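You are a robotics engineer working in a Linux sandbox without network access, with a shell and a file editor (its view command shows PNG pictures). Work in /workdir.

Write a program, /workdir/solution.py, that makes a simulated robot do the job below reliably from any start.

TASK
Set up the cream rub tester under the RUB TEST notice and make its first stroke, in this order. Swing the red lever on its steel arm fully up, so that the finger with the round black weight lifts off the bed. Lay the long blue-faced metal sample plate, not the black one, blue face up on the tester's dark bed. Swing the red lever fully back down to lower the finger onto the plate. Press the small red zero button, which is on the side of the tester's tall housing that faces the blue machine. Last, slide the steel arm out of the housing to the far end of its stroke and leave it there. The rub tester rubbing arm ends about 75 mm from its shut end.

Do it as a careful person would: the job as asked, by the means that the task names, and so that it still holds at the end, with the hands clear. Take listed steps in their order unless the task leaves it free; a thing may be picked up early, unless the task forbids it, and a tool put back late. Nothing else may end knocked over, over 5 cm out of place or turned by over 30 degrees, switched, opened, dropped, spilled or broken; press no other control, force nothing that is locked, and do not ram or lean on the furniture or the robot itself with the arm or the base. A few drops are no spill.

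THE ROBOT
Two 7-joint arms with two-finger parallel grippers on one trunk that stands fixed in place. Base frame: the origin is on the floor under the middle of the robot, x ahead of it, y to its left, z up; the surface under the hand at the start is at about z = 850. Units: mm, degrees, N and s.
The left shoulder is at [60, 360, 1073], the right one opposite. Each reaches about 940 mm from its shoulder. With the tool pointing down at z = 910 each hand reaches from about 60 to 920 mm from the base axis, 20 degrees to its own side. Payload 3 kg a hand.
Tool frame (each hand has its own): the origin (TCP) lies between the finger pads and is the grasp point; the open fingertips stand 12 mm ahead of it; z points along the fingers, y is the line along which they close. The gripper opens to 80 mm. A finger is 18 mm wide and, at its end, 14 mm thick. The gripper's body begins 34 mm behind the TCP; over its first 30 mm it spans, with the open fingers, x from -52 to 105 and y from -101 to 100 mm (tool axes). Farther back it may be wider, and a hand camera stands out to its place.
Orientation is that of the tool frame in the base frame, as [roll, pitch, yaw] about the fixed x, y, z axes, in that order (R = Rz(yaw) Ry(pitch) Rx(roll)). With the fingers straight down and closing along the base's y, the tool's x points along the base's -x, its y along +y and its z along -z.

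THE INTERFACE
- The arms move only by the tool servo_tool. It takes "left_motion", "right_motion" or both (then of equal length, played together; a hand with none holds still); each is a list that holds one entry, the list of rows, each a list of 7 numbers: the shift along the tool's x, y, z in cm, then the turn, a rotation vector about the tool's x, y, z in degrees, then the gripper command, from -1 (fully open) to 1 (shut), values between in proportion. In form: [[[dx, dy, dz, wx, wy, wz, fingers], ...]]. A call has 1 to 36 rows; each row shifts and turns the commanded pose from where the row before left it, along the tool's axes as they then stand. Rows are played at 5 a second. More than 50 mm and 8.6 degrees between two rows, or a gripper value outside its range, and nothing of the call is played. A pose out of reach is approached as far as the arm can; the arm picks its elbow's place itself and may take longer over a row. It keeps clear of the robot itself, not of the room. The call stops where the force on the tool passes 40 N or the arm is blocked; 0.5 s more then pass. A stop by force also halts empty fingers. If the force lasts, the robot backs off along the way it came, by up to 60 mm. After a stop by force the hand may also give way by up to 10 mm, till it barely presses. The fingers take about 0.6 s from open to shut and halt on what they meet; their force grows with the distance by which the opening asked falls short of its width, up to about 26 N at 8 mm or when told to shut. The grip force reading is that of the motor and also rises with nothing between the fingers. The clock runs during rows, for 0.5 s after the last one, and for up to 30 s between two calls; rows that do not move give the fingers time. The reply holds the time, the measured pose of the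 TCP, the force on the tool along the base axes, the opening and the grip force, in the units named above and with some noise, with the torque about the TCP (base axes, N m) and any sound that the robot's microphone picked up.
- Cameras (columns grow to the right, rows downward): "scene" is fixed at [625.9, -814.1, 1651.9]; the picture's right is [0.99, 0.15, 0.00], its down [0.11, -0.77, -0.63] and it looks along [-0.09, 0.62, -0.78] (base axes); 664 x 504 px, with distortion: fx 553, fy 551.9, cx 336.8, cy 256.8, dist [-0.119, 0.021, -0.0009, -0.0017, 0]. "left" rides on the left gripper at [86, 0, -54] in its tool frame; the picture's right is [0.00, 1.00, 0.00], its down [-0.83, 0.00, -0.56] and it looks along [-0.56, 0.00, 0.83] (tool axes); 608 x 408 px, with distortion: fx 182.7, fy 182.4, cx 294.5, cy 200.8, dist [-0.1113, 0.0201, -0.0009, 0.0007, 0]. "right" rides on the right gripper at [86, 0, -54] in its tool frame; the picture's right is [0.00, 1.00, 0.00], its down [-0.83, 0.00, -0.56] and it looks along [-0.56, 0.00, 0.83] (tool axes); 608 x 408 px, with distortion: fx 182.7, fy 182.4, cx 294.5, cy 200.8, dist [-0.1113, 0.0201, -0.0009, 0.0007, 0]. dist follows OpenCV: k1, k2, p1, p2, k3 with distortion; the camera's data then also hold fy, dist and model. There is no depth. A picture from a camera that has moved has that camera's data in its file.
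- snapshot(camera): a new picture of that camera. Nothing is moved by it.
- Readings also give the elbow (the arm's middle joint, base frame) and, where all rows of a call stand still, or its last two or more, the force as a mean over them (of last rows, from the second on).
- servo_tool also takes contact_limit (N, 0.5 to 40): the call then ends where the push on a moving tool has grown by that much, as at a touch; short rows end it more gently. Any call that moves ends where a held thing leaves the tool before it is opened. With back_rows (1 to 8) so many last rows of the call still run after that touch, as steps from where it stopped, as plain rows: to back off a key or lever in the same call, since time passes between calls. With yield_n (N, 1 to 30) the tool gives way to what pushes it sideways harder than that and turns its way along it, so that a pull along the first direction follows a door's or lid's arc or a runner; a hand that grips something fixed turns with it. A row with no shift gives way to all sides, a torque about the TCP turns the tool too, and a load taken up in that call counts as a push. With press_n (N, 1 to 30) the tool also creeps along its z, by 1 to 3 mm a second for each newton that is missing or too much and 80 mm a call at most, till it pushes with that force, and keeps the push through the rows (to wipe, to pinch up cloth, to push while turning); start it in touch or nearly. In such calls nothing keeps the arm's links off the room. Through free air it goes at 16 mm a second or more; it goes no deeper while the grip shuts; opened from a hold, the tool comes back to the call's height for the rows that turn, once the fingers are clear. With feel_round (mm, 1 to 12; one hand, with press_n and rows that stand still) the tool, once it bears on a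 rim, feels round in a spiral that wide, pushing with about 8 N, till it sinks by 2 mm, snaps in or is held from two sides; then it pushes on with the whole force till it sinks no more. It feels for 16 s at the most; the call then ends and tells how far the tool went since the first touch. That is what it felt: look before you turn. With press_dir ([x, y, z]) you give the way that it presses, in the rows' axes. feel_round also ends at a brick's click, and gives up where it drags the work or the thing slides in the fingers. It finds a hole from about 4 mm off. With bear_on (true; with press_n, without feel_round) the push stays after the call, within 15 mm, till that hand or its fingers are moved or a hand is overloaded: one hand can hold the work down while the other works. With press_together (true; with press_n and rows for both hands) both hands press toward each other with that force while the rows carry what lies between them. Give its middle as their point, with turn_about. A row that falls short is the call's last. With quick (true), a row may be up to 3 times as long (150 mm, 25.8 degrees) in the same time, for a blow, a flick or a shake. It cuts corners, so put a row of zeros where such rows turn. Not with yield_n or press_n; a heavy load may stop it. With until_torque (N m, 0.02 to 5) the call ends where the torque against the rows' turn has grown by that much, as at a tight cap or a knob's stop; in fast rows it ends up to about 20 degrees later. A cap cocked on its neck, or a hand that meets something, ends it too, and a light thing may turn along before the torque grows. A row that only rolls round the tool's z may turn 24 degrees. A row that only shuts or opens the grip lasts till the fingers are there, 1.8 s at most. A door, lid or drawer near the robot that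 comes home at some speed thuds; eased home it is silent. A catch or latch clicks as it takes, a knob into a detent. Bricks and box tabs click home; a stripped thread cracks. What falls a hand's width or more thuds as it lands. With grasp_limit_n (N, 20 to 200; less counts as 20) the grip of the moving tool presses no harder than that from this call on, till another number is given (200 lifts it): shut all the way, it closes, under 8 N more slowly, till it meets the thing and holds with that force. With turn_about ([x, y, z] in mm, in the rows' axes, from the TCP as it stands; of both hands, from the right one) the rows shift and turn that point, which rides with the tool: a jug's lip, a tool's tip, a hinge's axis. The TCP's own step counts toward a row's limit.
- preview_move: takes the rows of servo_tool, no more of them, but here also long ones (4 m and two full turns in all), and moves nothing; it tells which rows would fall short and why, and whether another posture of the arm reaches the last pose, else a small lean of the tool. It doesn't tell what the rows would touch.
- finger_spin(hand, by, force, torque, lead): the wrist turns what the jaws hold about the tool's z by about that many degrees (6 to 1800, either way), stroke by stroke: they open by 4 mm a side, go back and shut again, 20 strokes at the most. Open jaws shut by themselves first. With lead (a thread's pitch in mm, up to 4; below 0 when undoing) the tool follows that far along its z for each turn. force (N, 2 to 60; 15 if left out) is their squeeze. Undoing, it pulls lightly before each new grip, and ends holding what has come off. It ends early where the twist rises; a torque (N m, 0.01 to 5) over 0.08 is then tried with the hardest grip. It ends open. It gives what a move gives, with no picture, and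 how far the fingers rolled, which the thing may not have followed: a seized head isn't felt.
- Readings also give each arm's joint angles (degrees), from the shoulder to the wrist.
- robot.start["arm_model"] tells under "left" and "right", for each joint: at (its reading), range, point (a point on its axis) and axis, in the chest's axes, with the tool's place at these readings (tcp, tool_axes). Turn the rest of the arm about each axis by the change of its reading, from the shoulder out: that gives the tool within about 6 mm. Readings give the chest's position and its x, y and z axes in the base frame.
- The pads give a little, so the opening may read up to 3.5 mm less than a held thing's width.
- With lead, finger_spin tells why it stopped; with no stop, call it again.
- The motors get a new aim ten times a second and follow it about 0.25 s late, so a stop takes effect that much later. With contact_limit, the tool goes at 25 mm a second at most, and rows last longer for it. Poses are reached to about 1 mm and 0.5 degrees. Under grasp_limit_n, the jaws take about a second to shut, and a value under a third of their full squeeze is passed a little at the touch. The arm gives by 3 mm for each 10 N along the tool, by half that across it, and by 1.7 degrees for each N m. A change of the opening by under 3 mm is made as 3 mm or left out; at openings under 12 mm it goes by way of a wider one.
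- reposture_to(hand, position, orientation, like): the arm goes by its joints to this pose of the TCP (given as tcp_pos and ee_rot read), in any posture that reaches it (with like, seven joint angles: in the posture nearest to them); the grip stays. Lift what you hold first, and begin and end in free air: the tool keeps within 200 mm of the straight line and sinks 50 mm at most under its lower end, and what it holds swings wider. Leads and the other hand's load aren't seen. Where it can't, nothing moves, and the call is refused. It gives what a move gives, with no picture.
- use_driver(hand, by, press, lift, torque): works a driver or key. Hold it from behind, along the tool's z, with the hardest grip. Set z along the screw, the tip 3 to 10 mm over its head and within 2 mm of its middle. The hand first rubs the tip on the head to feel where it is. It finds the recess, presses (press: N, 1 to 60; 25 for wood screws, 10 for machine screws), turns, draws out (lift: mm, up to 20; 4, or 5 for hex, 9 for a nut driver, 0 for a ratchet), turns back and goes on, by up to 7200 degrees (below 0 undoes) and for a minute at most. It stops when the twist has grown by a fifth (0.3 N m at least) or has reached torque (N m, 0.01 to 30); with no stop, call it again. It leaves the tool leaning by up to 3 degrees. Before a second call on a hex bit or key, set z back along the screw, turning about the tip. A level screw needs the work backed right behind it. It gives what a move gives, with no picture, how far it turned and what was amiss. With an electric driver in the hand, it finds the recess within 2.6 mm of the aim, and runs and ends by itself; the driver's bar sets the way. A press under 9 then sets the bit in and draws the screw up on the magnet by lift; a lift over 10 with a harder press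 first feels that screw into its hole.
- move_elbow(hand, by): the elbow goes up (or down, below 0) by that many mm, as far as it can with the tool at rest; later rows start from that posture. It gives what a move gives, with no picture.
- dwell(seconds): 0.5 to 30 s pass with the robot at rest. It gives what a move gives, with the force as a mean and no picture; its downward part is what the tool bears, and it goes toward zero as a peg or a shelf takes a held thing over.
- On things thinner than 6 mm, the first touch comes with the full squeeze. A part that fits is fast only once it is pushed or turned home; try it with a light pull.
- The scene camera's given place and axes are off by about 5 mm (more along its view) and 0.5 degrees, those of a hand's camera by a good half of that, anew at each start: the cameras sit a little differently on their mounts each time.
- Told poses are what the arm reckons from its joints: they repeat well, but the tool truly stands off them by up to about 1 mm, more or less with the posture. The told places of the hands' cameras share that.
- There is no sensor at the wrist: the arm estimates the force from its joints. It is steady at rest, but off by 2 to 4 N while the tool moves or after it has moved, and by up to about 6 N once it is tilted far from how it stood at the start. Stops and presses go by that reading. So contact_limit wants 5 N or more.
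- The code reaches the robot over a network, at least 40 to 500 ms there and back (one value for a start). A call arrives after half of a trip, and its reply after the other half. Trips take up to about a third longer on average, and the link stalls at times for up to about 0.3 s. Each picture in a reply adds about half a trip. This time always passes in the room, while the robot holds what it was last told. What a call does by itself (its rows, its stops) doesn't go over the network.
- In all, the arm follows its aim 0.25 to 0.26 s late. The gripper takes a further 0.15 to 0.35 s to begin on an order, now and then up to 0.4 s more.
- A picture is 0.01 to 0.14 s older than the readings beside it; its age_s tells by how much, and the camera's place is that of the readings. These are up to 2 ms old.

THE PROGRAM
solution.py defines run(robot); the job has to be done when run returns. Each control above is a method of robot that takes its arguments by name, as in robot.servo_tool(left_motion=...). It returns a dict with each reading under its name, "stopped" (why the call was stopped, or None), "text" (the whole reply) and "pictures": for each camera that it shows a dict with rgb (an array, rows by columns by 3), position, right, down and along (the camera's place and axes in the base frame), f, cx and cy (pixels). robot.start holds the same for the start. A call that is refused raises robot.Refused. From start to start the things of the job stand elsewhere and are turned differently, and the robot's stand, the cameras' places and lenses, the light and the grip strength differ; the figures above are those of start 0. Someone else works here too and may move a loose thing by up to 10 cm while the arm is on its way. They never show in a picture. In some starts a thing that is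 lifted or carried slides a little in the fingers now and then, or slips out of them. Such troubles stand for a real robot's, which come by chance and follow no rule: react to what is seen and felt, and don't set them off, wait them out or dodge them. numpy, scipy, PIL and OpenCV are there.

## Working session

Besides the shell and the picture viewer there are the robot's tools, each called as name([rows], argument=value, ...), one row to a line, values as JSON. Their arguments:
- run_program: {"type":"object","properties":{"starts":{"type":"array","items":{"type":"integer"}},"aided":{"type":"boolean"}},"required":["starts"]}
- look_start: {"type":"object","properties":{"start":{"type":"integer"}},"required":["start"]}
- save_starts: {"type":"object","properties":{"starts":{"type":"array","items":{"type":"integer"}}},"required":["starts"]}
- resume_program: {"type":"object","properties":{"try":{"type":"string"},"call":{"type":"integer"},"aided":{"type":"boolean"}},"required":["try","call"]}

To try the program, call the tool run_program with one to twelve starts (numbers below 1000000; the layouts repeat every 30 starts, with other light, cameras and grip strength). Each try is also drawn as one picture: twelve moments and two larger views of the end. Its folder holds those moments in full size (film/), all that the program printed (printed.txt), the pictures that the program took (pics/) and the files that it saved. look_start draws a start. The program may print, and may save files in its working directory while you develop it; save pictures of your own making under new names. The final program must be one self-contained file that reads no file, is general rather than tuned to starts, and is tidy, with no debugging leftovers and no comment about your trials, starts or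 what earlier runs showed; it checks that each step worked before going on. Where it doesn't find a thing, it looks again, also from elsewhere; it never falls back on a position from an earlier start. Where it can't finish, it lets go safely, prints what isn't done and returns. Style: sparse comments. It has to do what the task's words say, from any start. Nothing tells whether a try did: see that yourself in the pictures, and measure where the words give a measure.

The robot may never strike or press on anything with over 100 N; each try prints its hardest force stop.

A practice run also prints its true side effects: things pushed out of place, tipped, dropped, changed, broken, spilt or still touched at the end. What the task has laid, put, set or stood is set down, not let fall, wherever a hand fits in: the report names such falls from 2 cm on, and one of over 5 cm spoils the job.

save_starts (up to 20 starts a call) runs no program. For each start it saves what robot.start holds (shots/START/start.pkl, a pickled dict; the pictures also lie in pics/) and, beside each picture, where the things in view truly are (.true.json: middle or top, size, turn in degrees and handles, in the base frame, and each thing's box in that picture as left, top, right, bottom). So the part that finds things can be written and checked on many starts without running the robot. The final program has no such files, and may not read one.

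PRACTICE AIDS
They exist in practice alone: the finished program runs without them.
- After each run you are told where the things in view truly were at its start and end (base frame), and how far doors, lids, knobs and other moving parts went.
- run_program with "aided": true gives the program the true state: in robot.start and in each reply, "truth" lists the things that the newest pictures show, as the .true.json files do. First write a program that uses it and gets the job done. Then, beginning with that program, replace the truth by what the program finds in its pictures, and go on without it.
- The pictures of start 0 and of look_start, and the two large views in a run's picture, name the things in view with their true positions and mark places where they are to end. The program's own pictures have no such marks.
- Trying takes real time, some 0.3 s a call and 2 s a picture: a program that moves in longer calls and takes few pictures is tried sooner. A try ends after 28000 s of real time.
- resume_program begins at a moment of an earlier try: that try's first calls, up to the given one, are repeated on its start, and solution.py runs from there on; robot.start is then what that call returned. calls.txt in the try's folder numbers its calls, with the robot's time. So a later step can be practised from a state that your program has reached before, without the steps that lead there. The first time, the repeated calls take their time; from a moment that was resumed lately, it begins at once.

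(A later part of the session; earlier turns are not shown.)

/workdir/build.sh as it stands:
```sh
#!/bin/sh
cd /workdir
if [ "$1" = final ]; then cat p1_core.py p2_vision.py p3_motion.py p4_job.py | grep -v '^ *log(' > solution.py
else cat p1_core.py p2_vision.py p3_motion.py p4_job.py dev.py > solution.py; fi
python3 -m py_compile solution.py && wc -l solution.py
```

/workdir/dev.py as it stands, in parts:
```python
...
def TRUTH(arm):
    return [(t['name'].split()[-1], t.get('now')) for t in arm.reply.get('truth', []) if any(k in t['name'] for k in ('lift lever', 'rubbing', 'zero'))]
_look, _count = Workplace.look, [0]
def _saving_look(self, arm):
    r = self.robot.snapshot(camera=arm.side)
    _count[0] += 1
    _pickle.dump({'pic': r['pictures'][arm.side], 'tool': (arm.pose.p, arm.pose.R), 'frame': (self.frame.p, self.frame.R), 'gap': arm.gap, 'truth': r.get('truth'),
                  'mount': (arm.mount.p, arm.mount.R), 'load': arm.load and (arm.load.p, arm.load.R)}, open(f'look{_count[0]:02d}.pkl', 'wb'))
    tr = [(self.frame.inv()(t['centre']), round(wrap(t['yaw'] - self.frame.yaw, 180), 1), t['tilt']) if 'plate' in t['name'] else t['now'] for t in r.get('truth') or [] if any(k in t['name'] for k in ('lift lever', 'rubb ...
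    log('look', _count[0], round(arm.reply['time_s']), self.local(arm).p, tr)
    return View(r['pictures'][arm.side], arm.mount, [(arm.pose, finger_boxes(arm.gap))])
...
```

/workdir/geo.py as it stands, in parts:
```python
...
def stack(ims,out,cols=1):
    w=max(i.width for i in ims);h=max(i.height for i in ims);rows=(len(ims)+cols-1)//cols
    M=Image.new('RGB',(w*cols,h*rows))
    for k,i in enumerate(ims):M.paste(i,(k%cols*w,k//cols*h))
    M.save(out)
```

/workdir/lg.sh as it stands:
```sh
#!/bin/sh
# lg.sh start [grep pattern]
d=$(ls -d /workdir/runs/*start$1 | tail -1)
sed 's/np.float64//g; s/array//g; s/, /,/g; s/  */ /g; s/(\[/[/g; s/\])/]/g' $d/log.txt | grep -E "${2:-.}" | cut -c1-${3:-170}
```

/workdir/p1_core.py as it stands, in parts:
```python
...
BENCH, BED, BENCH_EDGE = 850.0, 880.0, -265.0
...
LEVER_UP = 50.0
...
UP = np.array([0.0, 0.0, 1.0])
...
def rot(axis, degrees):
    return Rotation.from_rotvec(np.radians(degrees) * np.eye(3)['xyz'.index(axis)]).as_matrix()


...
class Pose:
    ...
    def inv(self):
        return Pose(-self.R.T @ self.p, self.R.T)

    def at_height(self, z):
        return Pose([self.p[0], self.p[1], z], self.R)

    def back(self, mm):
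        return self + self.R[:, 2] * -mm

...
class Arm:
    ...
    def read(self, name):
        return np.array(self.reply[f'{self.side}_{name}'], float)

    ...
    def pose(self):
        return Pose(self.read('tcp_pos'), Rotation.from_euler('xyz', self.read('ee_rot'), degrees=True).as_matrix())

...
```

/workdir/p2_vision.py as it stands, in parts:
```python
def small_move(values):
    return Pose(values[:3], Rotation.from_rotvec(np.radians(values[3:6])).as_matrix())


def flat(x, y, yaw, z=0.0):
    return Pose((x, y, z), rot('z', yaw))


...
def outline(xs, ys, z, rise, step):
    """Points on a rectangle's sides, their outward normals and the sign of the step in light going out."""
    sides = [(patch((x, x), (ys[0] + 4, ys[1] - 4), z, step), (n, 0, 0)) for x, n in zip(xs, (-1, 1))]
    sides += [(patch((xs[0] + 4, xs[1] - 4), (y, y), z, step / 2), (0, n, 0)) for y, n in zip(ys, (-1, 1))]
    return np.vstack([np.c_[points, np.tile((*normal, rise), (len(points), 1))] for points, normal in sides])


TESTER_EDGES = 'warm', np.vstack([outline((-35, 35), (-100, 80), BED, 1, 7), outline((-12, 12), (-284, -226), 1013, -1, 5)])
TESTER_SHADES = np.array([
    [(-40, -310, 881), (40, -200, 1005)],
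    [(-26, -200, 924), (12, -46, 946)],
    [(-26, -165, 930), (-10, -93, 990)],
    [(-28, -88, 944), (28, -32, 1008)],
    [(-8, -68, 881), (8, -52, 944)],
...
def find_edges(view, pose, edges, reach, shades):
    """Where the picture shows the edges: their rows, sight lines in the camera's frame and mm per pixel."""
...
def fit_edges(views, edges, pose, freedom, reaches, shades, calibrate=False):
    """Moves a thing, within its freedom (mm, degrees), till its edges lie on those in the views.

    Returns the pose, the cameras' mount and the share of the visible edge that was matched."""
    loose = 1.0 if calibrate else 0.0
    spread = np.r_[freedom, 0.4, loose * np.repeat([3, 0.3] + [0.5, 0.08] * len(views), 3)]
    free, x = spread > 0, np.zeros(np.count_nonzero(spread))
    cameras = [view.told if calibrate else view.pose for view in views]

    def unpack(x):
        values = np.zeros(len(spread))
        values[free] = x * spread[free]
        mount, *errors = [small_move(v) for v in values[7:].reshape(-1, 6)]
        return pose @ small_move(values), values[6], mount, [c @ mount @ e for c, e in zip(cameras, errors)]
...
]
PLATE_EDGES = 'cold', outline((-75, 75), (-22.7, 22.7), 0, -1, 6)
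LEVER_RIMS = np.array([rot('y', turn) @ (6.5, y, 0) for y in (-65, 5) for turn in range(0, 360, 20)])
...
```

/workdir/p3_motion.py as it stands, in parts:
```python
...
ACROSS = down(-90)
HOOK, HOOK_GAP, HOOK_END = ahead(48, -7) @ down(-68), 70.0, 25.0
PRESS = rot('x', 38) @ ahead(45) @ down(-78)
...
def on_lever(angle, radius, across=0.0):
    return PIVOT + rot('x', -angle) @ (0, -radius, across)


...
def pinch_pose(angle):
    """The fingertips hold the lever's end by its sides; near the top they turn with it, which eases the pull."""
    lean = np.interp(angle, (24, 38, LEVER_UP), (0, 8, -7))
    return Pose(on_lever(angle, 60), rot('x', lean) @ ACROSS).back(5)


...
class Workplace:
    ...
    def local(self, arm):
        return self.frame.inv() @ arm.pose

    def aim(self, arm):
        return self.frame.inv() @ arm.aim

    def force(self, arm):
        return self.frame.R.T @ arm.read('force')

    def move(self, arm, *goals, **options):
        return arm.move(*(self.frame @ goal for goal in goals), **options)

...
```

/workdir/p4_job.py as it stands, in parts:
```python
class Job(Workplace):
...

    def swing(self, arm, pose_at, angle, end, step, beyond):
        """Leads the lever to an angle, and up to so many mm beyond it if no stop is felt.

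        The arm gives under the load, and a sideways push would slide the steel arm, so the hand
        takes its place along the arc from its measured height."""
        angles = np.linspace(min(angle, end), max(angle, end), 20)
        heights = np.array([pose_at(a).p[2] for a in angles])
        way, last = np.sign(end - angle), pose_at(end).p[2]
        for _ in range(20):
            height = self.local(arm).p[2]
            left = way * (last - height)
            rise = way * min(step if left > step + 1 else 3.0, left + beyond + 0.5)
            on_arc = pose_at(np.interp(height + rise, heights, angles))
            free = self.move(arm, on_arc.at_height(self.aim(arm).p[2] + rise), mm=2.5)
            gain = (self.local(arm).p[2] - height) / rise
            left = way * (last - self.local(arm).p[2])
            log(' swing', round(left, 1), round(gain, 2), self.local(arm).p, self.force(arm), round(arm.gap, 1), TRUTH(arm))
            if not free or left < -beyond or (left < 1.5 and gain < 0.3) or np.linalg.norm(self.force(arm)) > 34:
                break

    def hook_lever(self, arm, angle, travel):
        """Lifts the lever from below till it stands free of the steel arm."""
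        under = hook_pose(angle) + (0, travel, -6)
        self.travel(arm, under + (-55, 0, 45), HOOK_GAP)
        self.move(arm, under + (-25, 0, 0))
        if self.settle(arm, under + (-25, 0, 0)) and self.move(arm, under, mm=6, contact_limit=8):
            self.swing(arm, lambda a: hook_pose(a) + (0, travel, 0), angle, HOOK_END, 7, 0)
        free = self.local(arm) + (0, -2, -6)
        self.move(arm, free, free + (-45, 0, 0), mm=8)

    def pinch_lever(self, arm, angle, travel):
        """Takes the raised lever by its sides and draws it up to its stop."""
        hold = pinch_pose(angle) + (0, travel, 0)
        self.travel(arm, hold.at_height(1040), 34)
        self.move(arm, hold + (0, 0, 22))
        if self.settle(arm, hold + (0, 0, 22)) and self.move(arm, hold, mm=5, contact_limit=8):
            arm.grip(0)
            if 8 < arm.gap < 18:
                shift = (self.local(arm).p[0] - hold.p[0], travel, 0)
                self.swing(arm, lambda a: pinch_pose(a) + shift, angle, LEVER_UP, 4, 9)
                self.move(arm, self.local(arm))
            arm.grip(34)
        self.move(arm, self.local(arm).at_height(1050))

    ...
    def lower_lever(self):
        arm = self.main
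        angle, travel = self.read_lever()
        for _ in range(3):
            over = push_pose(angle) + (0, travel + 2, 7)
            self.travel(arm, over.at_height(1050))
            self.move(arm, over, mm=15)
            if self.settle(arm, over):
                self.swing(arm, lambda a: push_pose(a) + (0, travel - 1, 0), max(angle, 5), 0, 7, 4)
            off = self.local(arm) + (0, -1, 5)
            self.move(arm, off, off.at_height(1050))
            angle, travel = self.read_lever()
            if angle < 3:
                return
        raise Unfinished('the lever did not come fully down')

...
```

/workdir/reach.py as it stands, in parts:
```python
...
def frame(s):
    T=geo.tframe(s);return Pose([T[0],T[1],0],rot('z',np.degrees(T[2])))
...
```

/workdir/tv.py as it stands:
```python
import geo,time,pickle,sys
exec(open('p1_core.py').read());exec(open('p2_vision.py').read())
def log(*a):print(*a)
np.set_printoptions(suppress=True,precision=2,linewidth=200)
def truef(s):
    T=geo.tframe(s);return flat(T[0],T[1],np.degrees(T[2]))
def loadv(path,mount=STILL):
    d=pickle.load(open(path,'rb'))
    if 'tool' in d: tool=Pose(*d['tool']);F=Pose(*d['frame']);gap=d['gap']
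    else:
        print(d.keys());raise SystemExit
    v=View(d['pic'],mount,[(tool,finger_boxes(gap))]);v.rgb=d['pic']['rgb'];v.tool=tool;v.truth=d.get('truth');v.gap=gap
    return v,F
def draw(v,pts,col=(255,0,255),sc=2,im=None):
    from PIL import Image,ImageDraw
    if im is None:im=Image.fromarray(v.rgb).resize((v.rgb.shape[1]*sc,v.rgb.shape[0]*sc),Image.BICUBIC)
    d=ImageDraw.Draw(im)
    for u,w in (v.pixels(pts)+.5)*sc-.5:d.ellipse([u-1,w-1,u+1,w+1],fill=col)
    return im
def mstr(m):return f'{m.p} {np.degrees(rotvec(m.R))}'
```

View /tmp/a.png

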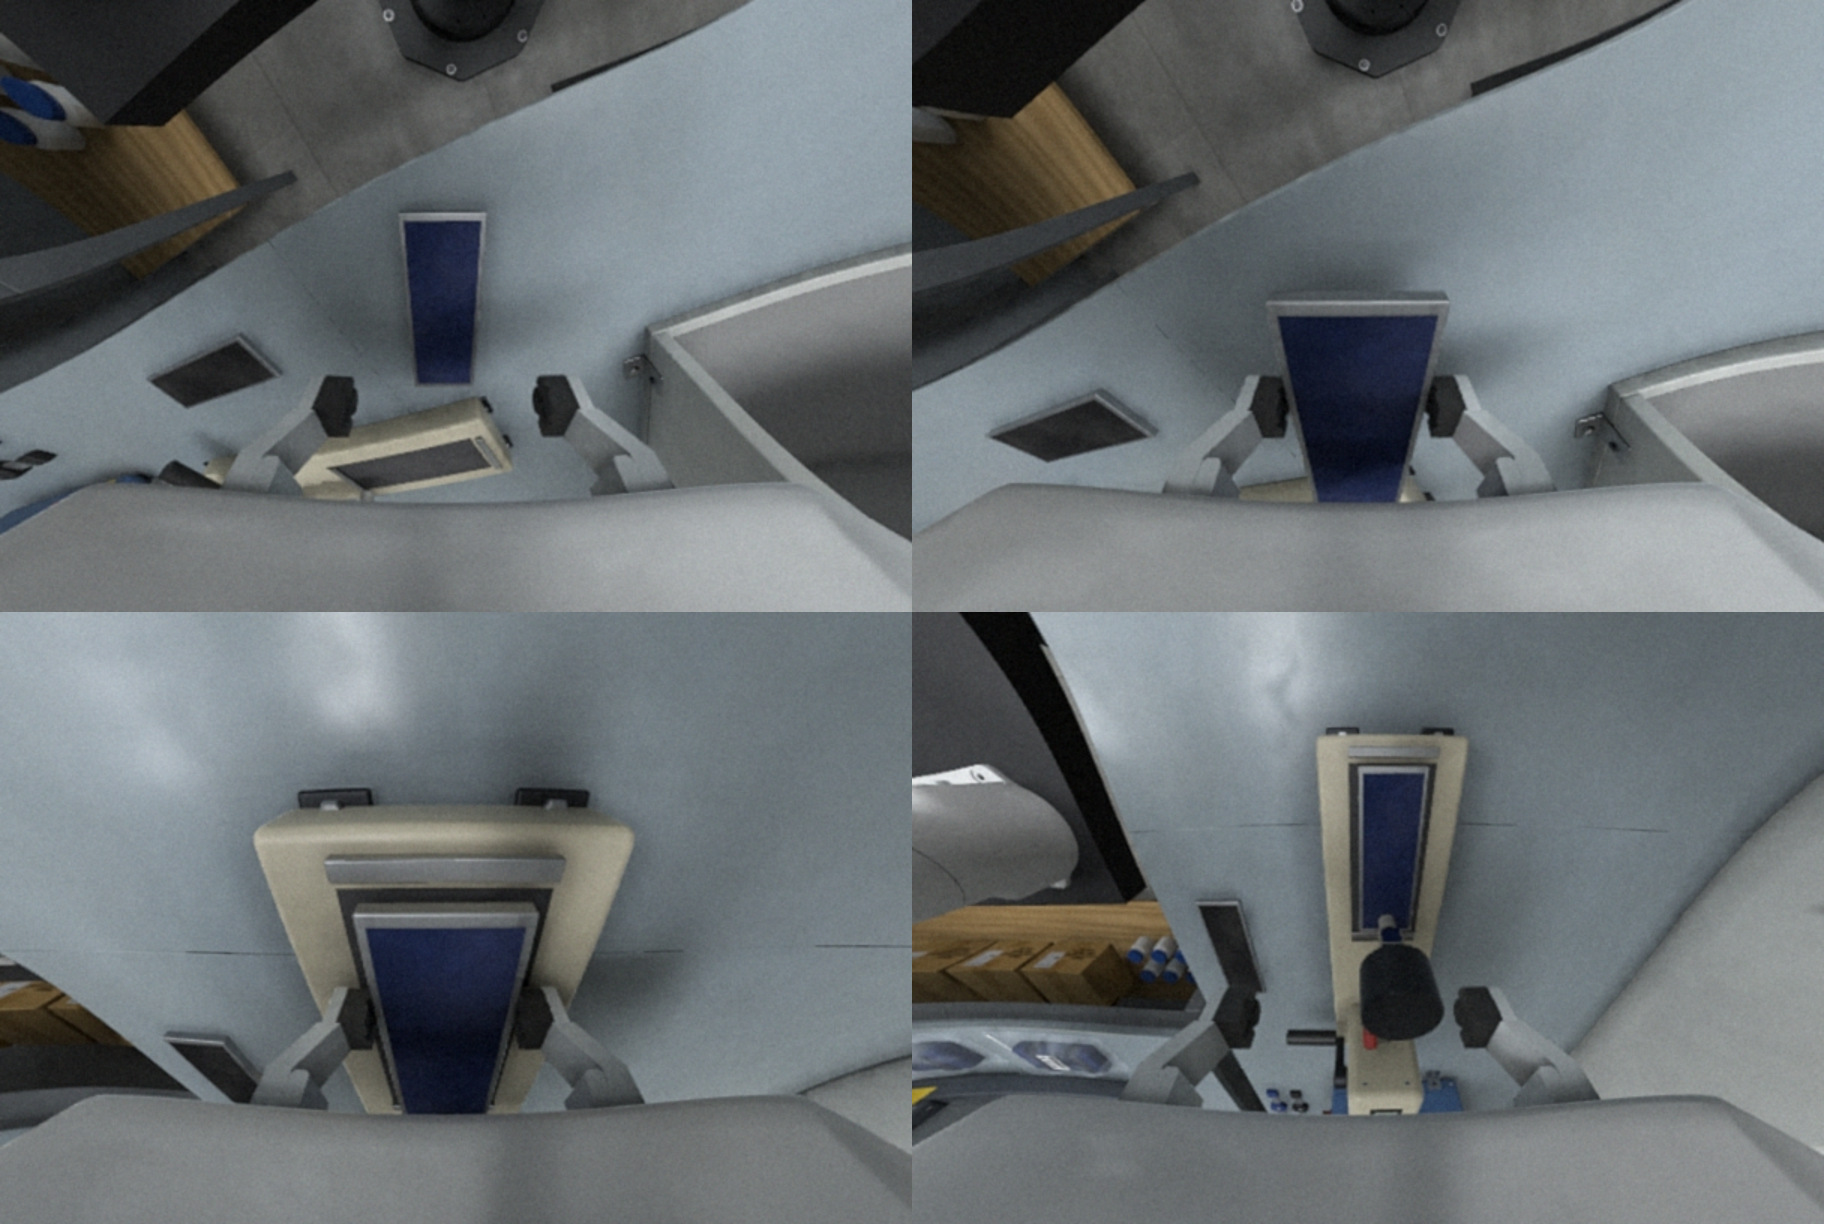

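```bash
cd /workdir && cat > cal.py <<'E'
from tv import *
import glob,re
def log(*a):pass
runs=sys.argv[1:];data=[]
for ri,r in enumerate(runs):
    d=glob.glob(f'runs/{r}_*')[0];s=int(d.split('start')[1])%30;F=truef(s)
    files=sorted(glob.glob(d+'/look*.pkl')) or [f'{d}/v{i}.pkl' for i in range(3)]
    vs=[loadv(f)[0] for f in files[:3]]
    f,m,q=fit_edges(vs,TESTER_EDGES,F,(10,10,0,0,0,3),(6,4,2.5),[(F,TESTER_SHADES)],True);print(r,'mount',mstr(m))
    for k,fn in enumerate(files):
        v,_=loadv(fn,m)
        if k<3:
            data.append((ri,0,v.told,F,find_edges(v,F,TESTER_EDGES,2.5,[(F,TESTER_SHADES)])))
        pls=[t for t in v.truth or [] if 'sample plate' in t['name'] and F.inv()(t['centre'])[1]>-60]
        if pls and pls[0]['tilt']<2 and np.linalg.norm(v.pose.p-pls[0]['centre'])<260:
            t=pls[0];P=flat(*t['centre'][:2],t['yaw'],{853:857,883:887}.get(t['centre'][2],t['centre'][2]+3.5));held=t['centre'][2] not in(853,883)
            w,_=loadv(fn,m);Q,_,sh=fit_edges([w],PLATE_EDGES,P,(3,3,3,1,1,1),(10,4,2.5),[(F,TESTER_SHADES)])
            if sh>.9:data.append((ri,2 if held else 1,v.told,P,find_edges(w,Q,PLATE_EDGES,2.5,[(F,TESTER_SHADES)])))
names='matx maty0 maty1 lcdx0 lcdx1 lcdy0 lcdy1 lcdz plx ply bias0 bias1 matz'.split();n0=len(names)
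def res(x):
    out=[];M=x[n0:n0+6*len(runs)].reshape(-1,6);V=x[n0+6*len(runs):].reshape(-1,6);p=dict(zip(names,x))
    for (ri,kind,told,T,(rows,sights,scale,_)),e in zip(data,V):
        cam=(T@small_move(e*np.array([[.4,.4,.3,.05,.05,.05],[.5,.5,.3,.05,.05,.3],[.5,.5,.5,.5,.7,.4]])[kind])).inv()@told@small_move(M[ri]*[3,3,3,.3,.3,.3])
        lcd=rows[:,2]>1000;z=rows[:,2]+(np.where(lcd,p['lcdz'],p['matz']*0) if kind==0 else 0)
        way=sights@cam.R.T;hit=cam.p+way*((z-cam.p[2])/way[:,2])[:,None];nx,ny=rows[:,3],rows[:,4]
        if kind:off=abs(nx)*p['plx']+abs(ny)*p['ply']
        else:off=np.where(lcd,(nx<0)*p['lcdx0']+(nx>0)*p['lcdx1']+(ny<0)*p['lcdy0']+(ny>0)*p['lcdy1'],abs(nx)*p['matx']+(ny<0)*p['maty0']+(ny>0)*p['maty1'])
        out.append(np.arctan(((np.sum((hit-rows[:,:3])*rows[:,3:6],1)-off)/scale-(p['bias1'] if kind else p['bias0'])*rows[:,6])/.6)*.6/.5)
    return np.r_[np.concatenate(out),x[n0:],x[:n0]/10]
r=least_squares(res,np.zeros(n0+6*len(runs)+6*len(data)));x=r.x;sd=np.sqrt(np.diag(np.linalg.inv(r.jac.T@r.jac)))
print(len(data),{n:(round(float(a),2),round(float(b),2)) for n,a,b in zip(names,x,sd)});print(x[n0:n0+6*len(runs)].reshape(-1,6)*[3,3,3,.3,.3,.3]);print('rms px',np.std(r.fun[:-len(x)])*.5)
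E
python3 cal.py 008 009 010 011
```

```text
008 mount [ 1.26 -0.85  3.22] [-0.06  0.23  0.09]
009 mount [2.85 0.18 1.58] [ 0.17 -0.01 -0.  ]
010 mount [ 3.09  0.61 -4.26] [-0.11  0.21 -0.01]
011 mount [-0.96 -0.59 -3.46] [-0.08  0.1   0.08]
30 {'matx': (-0.06, 0.18), 'maty0': (0.18, 0.38), 'maty1': (-0.87, 0.42), 'lcdx0': (0.71, 0.33), 'lcdx1': (-0.94, 0.39), 'lcdy0': (-0.75, 0.52), 'lcdy1': (1.64, 0.44), 'lcdz': (-0.64, 0.42), 'plx': (-0.39, 0.25), 'ply': (1.18, 0.13), 'bias0': (-0.17, 0.11), 'bias1': (0.59, 0.09), 'matz': (0.0, 10.0)}
[[ 1.73 -1.48  4.46 -0.15  0.17 -0.01]
 [ 3.39 -0.11  2.94  0.13 -0.14  0.01]
 [ 2.21  0.79 -2.45 -0.12  0.31 -0.24]
 [-1.12 -0.41 -2.36 -0.04  0.14  0.11]]
rms px 0.16555743795849542
```

```bash
cd /workdir && python3 - <<'E'
s=open('p2_vision.py').read()
s=s.replace("outline((-75, 75), (-22.7, 22.7), 0, -1, 6)","outline((-74.6, 74.6), (-23.9, 23.9), 0, -1, 6)")
s=s.replace("outline((-35, 35), (-100, 80), BED, 1, 7), outline((-12, 12), (-284, -226), 1013, -1, 5)","outline((-35, 35), (-100, 79.3), BED, 1, 7), outline((-12.6, 11.2), (-283.4, -224.5), 1012.4, -1, 5)")
s=s.replace("spread = np.r_[freedom, 0.4,","spread = np.r_[freedom, 0.6,")
open('p2_vision.py','w').write(s)
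s=open('p3_motion.py').read()
s=s.replace("""    lean = np.interp(angle, (24, 38, LEVER_UP), (0, 8, -7))
    return Pose(on_lever(angle, 60), rot('x', lean) @ ACROSS).back(5)
""","""    lean = np.interp(angle, (24, 42, LEVER_UP + 6), (0, 8, -8))
    p = on_lever(min(angle, LEVER_UP), 60) + 0.7 * max(angle - LEVER_UP, 0) * UP
    return Pose(p, rot('x', lean) @ ACROSS).back(5)
""")
open('p3_motion.py','w').write(s)
s=open('p4_job.py').read()
a=s.index("    def swing");b=s.index("    def hook_lever")
s=s[:a]+'''    def swing(self, arm, pose_at, angle, end, beyond, step):
        """Leads the lever to an angle, and by up to so many degrees beyond it till its stop is felt.

        The arm gives under the load, and a sideways push would slide the steel arm, so the hand
        takes its place along the arc from its measured height."""
        way = np.sign(end - angle)
        angles = np.sort(np.linspace(angle, end + way * beyond, 40))
        heights = np.array([pose_at(a).p[2] for a in angles])
        stalls = 0
        for _ in range(24):
            height = self.local(arm).p[2]
            near = beyond > 0 and way * (end - angle) < step + 2
            rise = way * (2.5 if near else step)
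            on_arc = pose_at(np.interp(height + rise, heights, angles))
            free = self.move(arm, on_arc.at_height(self.aim(arm).p[2] + rise), mm=2.5)
            angle = np.interp(self.local(arm).p[2], heights, angles)
            stalled = way * (end - angle) < 3 and (self.local(arm).p[2] - height) / rise < 0.35
            stalls = stalls + 1 if stalled else 0
            log(' swing', round(angle, 1), stalls, self.local(arm).p, self.force(arm), round(arm.gap, 1), TRUTH(arm))
            if not free or stalls == 2 or way * (angle - end) > beyond - 0.5 or np.linalg.norm(self.force(arm)) > 33:
                break

'''+s[b:]
s=s.replace("angle, HOOK_END, 7, 0)","angle, HOOK_END, 0, 5)")
s=s.replace("""                shift = (self.local(arm).p[0] - hold.p[0], travel, 0)
                self.swing(arm, lambda a: pinch_pose(a) + shift, angle, LEVER_UP, 4, 9)
""","""                shift = (self.local(arm).p - hold.p) * (1, 0, 1) + (0, travel, 0)
                self.swing(arm, lambda a: pinch_pose(a) + shift, min(angle, LEVER_UP - 1), LEVER_UP, 14, 4)
""")
s=s.replace("max(angle, 5), 0, 7, 4)","max(angle, 5), 0, 7, 7)")
open('p4_job.py','w').write(s)
s=open('p3_motion.py').read()
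s=s.replace("70.0, 25.0","70.0, 24.0");open('p3_motion.py','w').write(s)
s=open('dev.py').read()
s=s.replace("[(t['name'].split()[-1], t.get('now')) for t in arm.reply.get('truth', []) if any(k in t['name'] for k in ('lift lever', 'rubbing', 'zero'))]","[t.get('now') for t in arm.reply.get('truth', []) if any(k in t['name'] for k in ('tester lift lever', 'rubbing', 'tester zero'))]").replace("for k in ('lift lever', 'rubbing', 'sample plate'))]","for k in ('tester lift lever', 'rubbing', 'sample plate')) and not ('plate' in t['name'] and self.frame.inv()(t['centre'])[1] < -75)]")
open('dev.py','w').write(s)
E
./build.sh
```

```text
994 solution.py
```

run_program(starts=[2,3,20], aided=true)

```text
start 2: the program ran to its end; ended at 144 s after 109 calls; force stops 0; side effects: none; picture: runs/012_start2/film.png
truly, at the start (base frame, mm): rub tester lift lever middle [487.0, -824.0, 936.0], turned to -0.0 degrees (shut 0.0, open 50.0); rub sample plate middle [708.0, -406.0, 853.0], turned 23.0 degrees; rub tester bed top [591.0, -746.0, 880.0], turned -135.0 degrees; rub tester zero button middle [366.0, -971.0, 970.0], slid to -0.0 (shut 0.0, open 4.0); rub tester rubbing arm middle [467.0, -870.0, 935.0], slid to 0.0 (shut 0.0, open 85.0); rub tester weighted finger middle [548.0, -788.0, 966.0], slid to -0.0 (shut 0.0, open 20.0)
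truly, at the end (base frame, mm): rub tester lift lever middle [495.0, -817.0, 959.0], turned to 49.5 degrees (shut 0.0, open 50.0); rub sample plate middle [535.0, -652.0, 872.0], turned -86.0 degrees; rub tester bed top [591.0, -746.0, 880.0], turned -135.0 degrees; rub tester zero button middle [366.0, -971.0, 970.0], slid to -0.0 (shut 0.0, open 4.0); rub tester rubbing arm middle [467.0, -870.0, 935.0], slid to -0.0 (shut 0.0, open 85.0); rub tester weighted finger middle [548.0, -788.0, 985.0], slid to 19.8 (shut 0.0, open 20.0); rub tester crank middle [358.0, -873.0, 923.0], turned to 0.0 degrees (shut 0.0, open 360.0); rub sample plate middle [224.0, -801.0, 853.0], turned -135.0 degrees
truly, parts that move: rub tester lift lever turns from 0 (shut) to 50 (open) degrees: -0 at the start, -0 to 50 on the way, 49.5 at the end; rub tester zero button slides from 0 (shut) to 4 (open) mm: -0 at the start, -0 to -0 on the way, -0 at the end; rub tester rubbing arm slides from 0 (shut) to 85 (open) mm: 0 at the start, 0 to 2.4 on the way, -0 at the end; rub tester weighted finger slides from 0 (shut) to 20 (open) mm: -0 at the start, -0 to 20 on the way, 19.8 at the end; rub tester crank turns from 0 (shut) to 360 (open) degrees: 0 at the start, 0 to 0 on the way, 0 at the end; hinge cycler power switch turns from 0 (shut) to 90 (open) degrees: 0 at the start, 0 to 0 on the way, 0 at the end; shade booth read button slides from 0 (shut) to 4 (open) mm: -0 at the start, -0 to -0 on the way, -0 at the end
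Stopped: the plate could not be laid on the bed. Not done: lay the blue plate on the bed; swing the lever down; press the zero button; slide the steel arm out

start 3: the program ran to its end; ended at 176 s after 108 calls; force stops 0; side effects: none; picture: runs/012_start3/film.png
truly, at the start (base frame, mm): rub tester lift lever middle [683.0, 275.0, 936.0], turned to -0.0 degrees (shut 0.0, open 50.0); rub sample plate middle [448.0, 331.0, 853.0], turned -130.0 degrees; rub tester bed top [605.0, 378.0, 880.0], turned -45.0 degrees; rub tester zero button middle [829.0, 154.0, 970.0], slid to -0.0 (shut 0.0, open 4.0); rub tester rubbing arm middle [728.0, 255.0, 935.0], slid to 0.0 (shut 0.0, open 85.0); rub sample plate middle [660.0, 12.0, 853.0], turned -45.0 degrees; rub tester crank middle [732.0, 145.0, 923.0], turned to 0.0 degrees (shut 0.0, open 360.0); rub tester weighted finger middle [647.0, 336.0, 966.0], slid to -0.0 (shut 0.0, open 20.0)
truly, at the end (base frame, mm): rub tester lift lever middle [629.0, 329.0, 936.0], turned to 0.0 degrees (shut 0.0, open 50.0); rub sample plate middle [603.0, 380.0, 883.0], turned 135.0 degrees; rub tester bed top [605.0, 378.0, 880.0], turned -45.0 degrees; rub tester zero button middle [829.0, 154.0, 970.0], slid to -0.0 (shut 0.0, open 4.0); rub tester rubbing arm middle [674.0, 309.0, 935.0], slid to 76.8 (shut 0.0, open 85.0); sealed test bag middle [427.0, -436.0, 867.0], turned 135.0 degrees; rub tester weighted finger middle [593.0, 390.0, 972.0], slid to 6.6 (shut 0.0, open 20.0); seal tester lid middle [539.0, -681.0, 990.0], turned to -0.0 degrees (shut 0.0, open 85.0)
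truly, parts that move: rub tester lift lever turns from 0 (shut) to 50 (open) degrees: -0 at the start, -0 to 50 on the way, 0 at the end; rub tester zero button slides from 0 (shut) to 4 (open) mm: -0 at the start, -0 to 2.3 on the way, -0 at the end; rub tester rubbing arm slides from 0 (shut) to 85 (open) mm: 0 at the start, 0 to 76.8 on the way, 76.8 at the end; rub tester crank turns from 0 (shut) to 360 (open) degrees: 0 at the start, 0 to 0 on the way, 0 at the end; rub tester weighted finger slides from 0 (shut) to 20 (open) mm: -0 at the start, -0 to 20 on the way, 6.6 at the end; seal tester lid turns from 0 (shut) to 85 (open) degrees: -0 at the start, -0 to -0 on the way, -0 at the end; hinge cycler power switch turns from 0 (shut) to 90 (open) degrees: 0 at the start, 0 to 0 on the way, 0 at the end; hinge cycler flex button slides from 0 (shut) to 4 (open) mm: -0 at the start, -0 to -0 on the way, -0 at the end
Done.

start 20: the program ran to its end; ended at 253 s after 127 calls; force stops 0; side effects: none; picture: runs/012_start20/film.png
truly, at the start (base frame, mm): rub tester lift lever middle [417.0, -753.0, 936.0], turned to -0.0 degrees (shut 0.0, open 50.0); rub sample plate middle [497.0, -380.0, 853.0], turned -162.0 degrees; rub tester bed top [520.0, -675.0, 880.0], turned -135.0 degrees; rub tester zero button middle [295.0, -900.0, 970.0], slid to -0.0 (shut 0.0, open 4.0); rub tester rubbing arm middle [396.0, -799.0, 935.0], slid to 0.0 (shut 0.0, open 85.0); rub tester weighted finger middle [478.0, -718.0, 966.0], slid to -0.0 (shut 0.0, open 20.0); rub tester crank middle [287.0, -803.0, 923.0], turned to 0.0 degrees (shut 0.0, open 360.0); shade booth read button middle [811.0, -231.0, 1335.0], slid to -0.0 (shut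 0.0, open 4.0); shade card middle [732.0, -180.0, 852.0], turned -135.0 degrees
truly, at the end (base frame, mm): rub tester lift lever middle [471.0, -699.0, 936.0], turned to 0.0 degrees (shut 0.0, open 50.0); rub sample plate middle [520.0, -675.0, 883.0], turned 45.0 degrees; rub tester bed top [520.0, -675.0, 880.0], turned -135.0 degrees; rub tester zero button middle [295.0, -900.0, 970.0], slid to -0.0 (shut 0.0, open 4.0); rub tester rubbing arm middle [451.0, -744.0, 935.0], slid to 77.3 (shut 0.0, open 85.0); rub tester weighted finger middle [532.0, -663.0, 972.0], slid to 6.6 (shut 0.0, open 20.0)
truly, parts that move: rub tester lift lever turns from 0 (shut) to 50 (open) degrees: -0 at the start, -0 to 50 on the way, 0 at the end; rub tester zero button slides from 0 (shut) to 4 (open) mm: -0 at the start, -0 to 4 on the way, -0 at the end; rub tester rubbing arm slides from 0 (shut) to 85 (open) mm: 0 at the start, 0 to 77.3 on the way, 77.3 at the end; rub tester weighted finger slides from 0 (shut) to 20 (open) mm: -0 at the start, -0 to 20 on the way, 6.6 at the end; rub tester crank turns from 0 (shut) to 360 (open) degrees: 0 at the start, 0 to 0 on the way, 0 at the end; shade booth read button slides from 0 (shut) to 4 (open) mm: -0 at the start, -0 to -0 on the way, -0 at the end; hinge cycler power switch turns from 0 (shut) to 90 (open) degrees: 0 at the start, 0 to 0 on the way, 0 at the end; hinge cycler flex button slides from 0 (shut) to 4 (open) mm: -0 at the start, -0 to -0 on the way, -0 at the end
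Done.
```

```bash
cd /workdir && ./lg.sh 2 '^[^r]|room -?[0-9]$' | sed -n '/== lay/,$p' | head -40; echo; ./lg.sh 3 'press|^load|^put|^plate|^survey|room -?[0-9]$'; echo; ./lg.sh 20 '^[^r ]|room -?[0-9]$' | sed -n '/== lay/,/lever down/p'; ./lg.sh 20 'swing' | sed -n 8,20p
```

```text
== lay the blue plate on the bed 72.8 5.8
look 7 73 [ -49.8 -109.7 1074.9] [50.0,([-159.4, 320.9, 853. ],(68.3),0),-0.0]
plate 0.95 1.0 [-157.1 322.8 857.7] 68.0
drag right [-157.1 322.8 869. ] 180
settle 3.2 0.5 [ 32. 30. -41. 101. 23. 57. 27.] None
look 8 80 [-157. 322. 964.3] [49.9,([-159.4, 320.9, 853. ],(68.3),0),-0.0]
plate 0.96 1.0 [-160.1 322.2 857. ] 68.1
touch [ 0.4 -0.3 0.1] [ 0.9 -0.8 -0.4] stopped in row 8 (right hand):
dragged [-164. 111.5 869.1] [0.9 2.6 7.5] None
look 9 97 [-163.8 112.3 964.7] [49.8,([-163.8, 110.1, 853. ],(68.3),0),-0.0]
plate 0.96 1.0 [-164.7 111.3 857.1] 68.1
grasp right [-178.9 76. 862. ] -112
look 10 100 [-178.7 76.9 964.3] [49.8,([-163.8, 110.1, 853. ],(68.3),0),-0.0]
plate 0.95 1.0 [-164.6 110.1 857.4] 68.0
touch [0.6 0.8 0.3] [ 0.5 -0.9 1.2] stopped in row 8 (right hand):
look 11 109 [-178.5 75.7 899.7] [49.7,([-163.8, 110.1, 890. ],(68.3),0),-0.0]
load 0.94 [-37.3 1. 6.2] [ 0. 0.2 -0.2] 54.7
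route right [-116. 37. 900.] 1 room 7
look 12 120 [ -30.3 9.4 1060.3] [49.6,([-106. , 24.9, 872. ],(-40.7),14),-0.0]
look 13 120 [ -30.3 9.4 1060.3] [49.6,([-106. , 24.9, 872. ],(-40.7),14),-0.0]
plate 0.94 0.83 [-105.3 14.5 857.1] 135.7
grasp right [-132.5 41.1 862. ] 136
look 14 123 [-132.9 41.3 965. ] [49.6,([-106. , 24.9, 872. ],(-40.7),14),-0.0]
look 15 123 [-132.9 41.3 965. ] [49.6,([-106. , 24.9, 872. ],(-40.7),14),-0.0]
plate 0.92 0.97 [-90.1 38.1 857.6] 150.1
grasp right [-123.1 57. 862. ] 150
look 16 125 [-122.8 56.4 964.6] [49.6,([-106. , 24.9, 872. ],(-40.7),14),-0.0]
look 17 125 [-122.8 56.4 964.6] [49.6,([-106. , 24.9, 872. ],(-40.7),14),-0.0]
plate 0.92 0.97 [-89.9 37.5 858. ] 150.3
grasp right [-122.9 56.3 862. ] 150
look 18 127 [-122.3 55.8 964.5] [49.6,([-106. , 24.9, 872. ],(-40.7),14),-0.0]
look 19 127 [-122.3 55.8 964.5] [49.6,([-106. , 24.9, 872. ],(-40.7),14),-0.0]
plate 0.92 0.97 [-90.3 37.6 858.1] 150.2
grasp right [-123.3 56.5 862. ] 150
look 20 130 [-123. 56.3 964.9] [49.6,([-106. , 24.9, 872. ],(-40.7),14),-0.0]
look 21 130 [-123. 56.3 964.9] [49.6,([-106. , 24.9, 872. ],(-40.7),14),-0.0]
plate 0.92 0.98 [-90.1 37.4 858.2] 150.2
grasp right [-123. 56.3 862. ] 150
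look 22 132 [-123.2 56.2 964.7] [49.6,([-106. , 24.9, 872. ],(-40.7),14),-0.0]
look 23 132 [-123.2 56.2 964.7] [49.6,([-106. , 24.9, 872. ],(-40.7),14),-0.0]

survey 1.0 [604.3 378. 0. ] 45.10872015327993 [ 2.3 -0.3 2.1] [ 0. -0. -0.]
plate 0.94 1.0 [-143.4 75.9 857.3] 5.0
plate 0.95 1.0 [-145.8 76.7 859.8] 5.1
load 0.98 [-40.2 -0.7 6. ] [-0.2 0.5 0.5] 54.3
route left [-114. 40. 900.] 1 room 7
load 0.95 [-40.9 -0.4 6.4] [-0.2 -0.6 0.2] 54.3
load 0.96 [-41.1 -0.4 6.5] [0.1 0.2 0. ] 54.3
put [ 0.9 1.3 887. ] [ 0.6 -1.8 -0.5] stopped in row 6 (left hand): 
plate 0.89 1.0 [ -0.4 1.6 886.4] 90.1
== press the zero button 4.0 121.4
 press 2.0 [ 1.2 1.2 -0.1] [-5.2 -2.3 0.6] None [-0.0,0.4,0.0]
 press 4.5 [0.9 3.4 0. ] [-4.1 -3.8 -0.1] click [-0.0,2.3,0.0]

== lay the blue plate on the bed 125.3 4.8
look 10 125 [ -49.4 -109.7 1074.5] [49.9,([-225.3, 191.9, 853. ],(63.1),0),0.3]
plate 0.94 0.94 [-229. 192.8 857.1] 63.3
grasp right [-246.1 158.9 862. ] -117
settle 1.9 0.6 [-32. -18. 29. 153. 12. 43. -31.] None
look 11 132 [-245.5 158.7 964.4] [49.9,([-225.3, 191.9, 853. ],(63.1),0),0.3]
plate 0.94 1.0 [-225.5 190.8 858.2] 63.1
touch [0.3 0. 0.2] [2.1 0.4 2.1] stopped in row 8 (right hand):
look 12 143 [-242.5 157. 899.7] [49.8,([-225.3, 191.9, 890. ],(63.1),0),0.3]
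load 0.95 [-38.7 -0.3 6.4] [-0.1 0. 0.2] 54.3
route right [-115. 39. 900.] 1 room 6
look 13 150 [-114.9 38.2 899.6] [49.8,([-114.8, -0.3, 890. ],(-89.9),0),0.3]
load 1.0 [-37.3 0.2 5.7] [-0.2 0.2 0.1] 54.3
look 14 157 [ -0.9 37.1 898.3] [49.7,([ -1. , -2.3,888. ],(-89.9),0),0.3]
load 1.0 [-38.2 0.3 6.2] [ 0.1 0. -0.1] 54.3
put [ 0.1 -0.9 887.1] [ 0.9 -0.2 4.6] stopped in row 5 (right hand):
settle 1.7 0.4 [-52. -3. 19. 123. 1. 59. 101.] None
look 15 167 [ -29.8 10.6 1059.8] [49.7,([ -0.3, -1.6,883. ],(-89.9),0),0.3]
plate 0.86 1.0 [ 0.3 -1.6 885.4] 89.7
== swing the lever down 167.2 4.8
 swing 24.0 0 [ -1.7 -134.4 975.4] [ 0. -0.3 -16.1] 72.6 [21.6,-0.0,1.1]
 swing 20.5 0 [ -17.8 -154.3 964.4] [ 5.4 -3.8 -0.5] 12.5 [21.1,-0.0,0.6]
 swing 20.5 0 [ -17.5 -153.7 964.4] [ 5.9 -2.8 -8.3] 12.5 [21.2,-0.0,1.2]
 swing 21.0 0 [ -17.6 -152.1 964.9] [ 9.7 0.5 -15.6] 12.5 [21.4,-0.0,2.8]
 swing 25.0 0 [ -17.5 -151.8 968.7] [ 10. -0.1 -18.8] 12.5 [24.8,-0.0,1.6]
 swing 29.5 0 [ -17.6 -150.3 972.9] [ 9.3 -1.8 -17.3] 12.5 [29.0,-0.0,1.2]
 swing 34.0 0 [ -17.5 -147.8 976.9] [ 9.4 0.4 -18.1] 12.5 [32.5,-0.0,1.8]
 swing 37.6 0 [ -17.5 -144.8 980. ] [ 8.8 0.2 -20.5] 12.5 [35.4,-0.0,3.0]
 swing 41.5 0 [ -17.4 -142.1 983.1] [ 8.6 0.8 -21. ] 12.5 [38.5,-0.0,3.7]
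 swing 47.2 0 [ -17.4 -138.3 987.4] [ 9.4 -1.2 -20.4] 12.2 [43.7,-0.0,3.1]
 swing 51.7 0 [ -17.6 -136.3 990.5] [ 6.6 -1.5 -19.6] 12.2 [48.0,-0.0,1.1]
 swing 54.0 0 [ -17.6 -134.9 992.1] [ 7.8 1.4 -24.3] 12.5 [50.0,-0.0,-0.0]
 swing 54.1 1 [ -17.6 -134.9 992.2] [ 9.8 2.2 -27.9] 12.5 [50.0,-0.0,-0.0]
```

```bash
cd /workdir && ./lg.sh 20 '^look|^lever|^settle' | sed -n 4,18p; ./lg.sh 20 'swing' | sed -n 21,42p;  ./lg.sh 2 '^look [4-6] |^lever'; ./lg.sh 3 '^look [4-6] |^lever'; python3 cal.py 008 009 010 011 012_start2 012_start3 012_start20 2>&1 | tail -3; python3 - <<'E'
from tv import *
from PIL import Image
geo.stack([Image.fromarray(loadv(f'runs/{f}.pkl')[0].rgb) for f in ('012_start2/look12','012_start2/look14','012_start20/look06')],'/tmp/a.png',3)
E
```

```text
look 3 20 [ -50.7 -110. 1075.5] [-0.0,([-220., 199., 853.],(62.0),0),0.0]
look 4 22 [ -50.2 -110.2 1075.6] [-0.0,([-225.3, 191.9, 853. ],(63.1),0),0.0]
lever 0.94 [ 0. -0.2 1.5]
look 5 50 [ -50.5 -110.4 1075.1] [21.5,([-225.3, 191.9, 853. ],(63.1),0),0.3]
lever 0.94 [21. -0.8 1.5]
look 6 63 [ -50. -109.9 1074.9] [21.4,([-225.3, 191.9, 853. ],(63.1),0),0.3]
lever 0.94 [20.8 -0.5 1. ]
look 7 76 [ -49. -110.4 1074.5] [21.3,([-225.3, 191.9, 853. ],(63.1),0),0.3]
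lever 0.94 [20.5 0. 1.5]
look 8 89 [ -49.8 -110.3 1074.9] [21.2,([-225.3, 191.9, 853. ],(63.1),0),0.3]
lever 0.94 [20.5 -1. 1.2]
settle 1.5 0.4 [-67. -0. 16. 124. 0. 57. 84.] None
look 9 125 [ -49.4 -109.7 1074.5] [50.0,([-225.3, 191.9, 853. ],(63.1),0),0.3]
lever 0.91 [50.8 0.2 0. ]
look 10 125 [ -49.4 -109.7 1074.5] [49.9,([-225.3, 191.9, 853. ],(63.1),0),0.3]
 swing 54.3 2 [ -17.6 -134.9 992.3] [ 10.9 2.6 -31.7] 12.5 [50.0,-0.0,-0.0]
== swing the lever down 167.2 4.8
 swing 51.2 0 [ -68.3 -119.7 994.9] [5.9 0.5 1. ] 79.4 [49.6,-0.0,0.3]
 swing 47.0 0 [ -68.2 -123.2 992.3] [-0.9 12.9 8.9] 79.0 [49.5,-0.0,-0.0]
 swing 41.0 0 [ -67.8 -127.4 988.6] [-5.3 8.5 16. ] 78.3 [43.8,-0.0,-0.0]
 swing 32.9 0 [ -67.9 -132. 982.9] [-3.3 2.8 17.5] 78.3 [36.3,-0.0,-0.0]
 swing 23.9 0 [ -68. -137. 975.8] [-3.6 1.6 17.6] 78.7 [27.1,-0.0,-0.0]
 swing 14.9 0 [ -68.1 -140.8 967.9] [-2.3 1.4 19. ] 78.7 [17.7,-0.0,0.1]
 swing 7.6 0 [ -67.8 -143.3 961.2] [-2.8 1.8 18.4] 78.3 [10.5,-0.0,-0.0]
 swing 4.4 0 [ -67.7 -144.1 958.2] [-2.7 1.1 17. ] 78.7 [7.2,-0.0,-0.0]
 swing 2.2 0 [ -68. -144.5 956.1] [-1.8 2.8 19.5] 78.7 [4.8,-0.0,-0.0]
 swing 0.5 0 [ -67.8 -144.8 954.5] [-2.3 0.3 21.1] 78.3 [2.9,-0.0,0.0]
 swing -1.7 0 [ -67.8 -145. 952.4] [-2.9 2.8 20.3] 78.7 [0.8,-0.0,0.0]
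 swing -2.9 0 [ -67.8 -145.2 951.2] [-5.2 1.3 25.2] 78.3 [-0.0,-0.0,-0.0]
 swing -3.4 1 [ -67.8 -145.3 950.7] [-6.6 2.4 28.6] 77.9 [-0.0,-0.0,-0.0]
 swing -4.1 2 [ -67.6 -145.4 950.1] [-8.6 2.5 31.6] 77.5 [-0.0,-0.0,-0.0]
look 4 21 [ -50.2 -109.8 1075.2] [-0.0,([-159.4, 320.9, 853. ],(68.3),0),0.0]
lever 0.95 [ 0. -0.2 1. ]
look 5 47 [ -50.4 -109.8 1074.2] [25.0,([-159.4, 320.9, 853. ],(68.3),0),0.0]
lever 0.94 [25.5 -0.2 0. ]
look 6 73 [ -49.8 -109.7 1074.9] [50.0,([-159.4, 320.9, 853. ],(68.3),0),-0.0]
lever 0.92 [50. -0.5 1. ]
look 4 17 [ -50.4 -109.5 1075.2] [-0.0,([-143.6, 77.6, 853. ],(4.9),0),0.0]
lever 0.95 [ 0.2 -0.5 0.5]
look 5 40 [ -50.5 -110.1 1074.3] [23.9,([-143.6, 77.6, 853. ],(4.9),0),0.0]
lever 0.95 [23.8 -1.5 1. ]
look 6 65 [ -50.7 -110.9 1074.5] [50.0,([-143.6, 77.6, 853. ],(4.9),0),0.0]
lever 0.93 [50. -1. 0.5]
lever 0.93 [50. -1. 1.]
lever 0.95 [ 0. -0.2 1. ]
lever 0.95 [0.2 0. 1. ]
lever 0.95 [-0.2 75.8 1.2]
    d=glob.glob(f'runs/{r}_*')[0];s=int(d.split('start')[1])%30;F=truef(s)
      ~~~~~~~~~~~~~~~~~~~~~~~~^^^
IndexError: list index out of range
```

View /tmp/a.png

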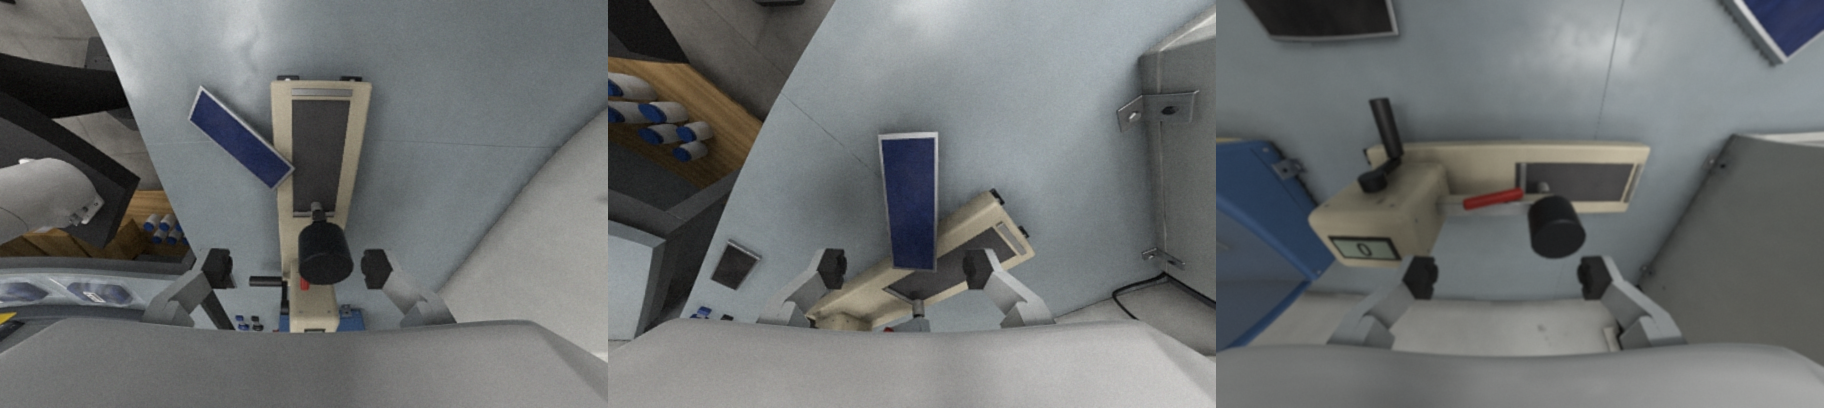

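```bash
cd /workdir && sed -i "s/glob.glob(f'runs\/{r}_\*')/glob.glob(f'runs\/{r}*')/" cal.py && python3 cal.py 008 009 010 011 012_start20 012_start3 2>&1 | tail -8; sed -n 26,45p runs/012_start20/calls.txt | cut -c1-260
```

```text
46 {'matx': (-0.16, 0.14), 'maty0': (-0.1, 0.3), 'maty1': (-0.09, 0.33), 'lcdx0': (-0.2, 0.24), 'lcdx1': (0.41, 0.28), 'lcdy0': (0.3, 0.4), 'lcdy1': (0.27, 0.35), 'lcdz': (-0.61, 0.3), 'plx': (0.09, 0.19), 'ply': (-0.04, 0.1), 'bias0': (-0.08, 0.09), 'bias1': (0.24, 0.07), 'matz': (0.0, 10.0)}
[[ 1.54 -1.45  4.46 -0.12  0.23  0.04]
 [ 3.29 -0.19  2.92  0.14 -0.09  0.03]
 [ 2.09  0.48 -2.75 -0.2   0.36 -0.25]
 [-1.31 -0.61 -2.53 -0.07  0.2   0.11]
 [ 1.65 -0.69  4.74  0.    0.21  0.08]
 [ 3.3   0.14  2.8   0.13 -0.19  0.04]]
rms px 0.15912021784498065
26 58.4 s servo_tool
27 59.9 s servo_tool
28 63.4 s servo_tool
29 63.8 s snapshot
30 67.6 s servo_tool
31 68.9 s servo_tool
32 71.1 s servo_tool
33 72.5 s servo_tool
34 76.1 s servo_tool
35 76.5 s snapshot
36 80.3 s servo_tool
37 81.7 s servo_tool
38 83.9 s servo_tool
39 85.4 s servo_tool
40 89.2 s servo_tool
41 89.6 s snapshot
42 93.4 s servo_tool
43 94.4 s servo_tool
44 95.8 s servo_tool
45 97.8 s servo_tool
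```

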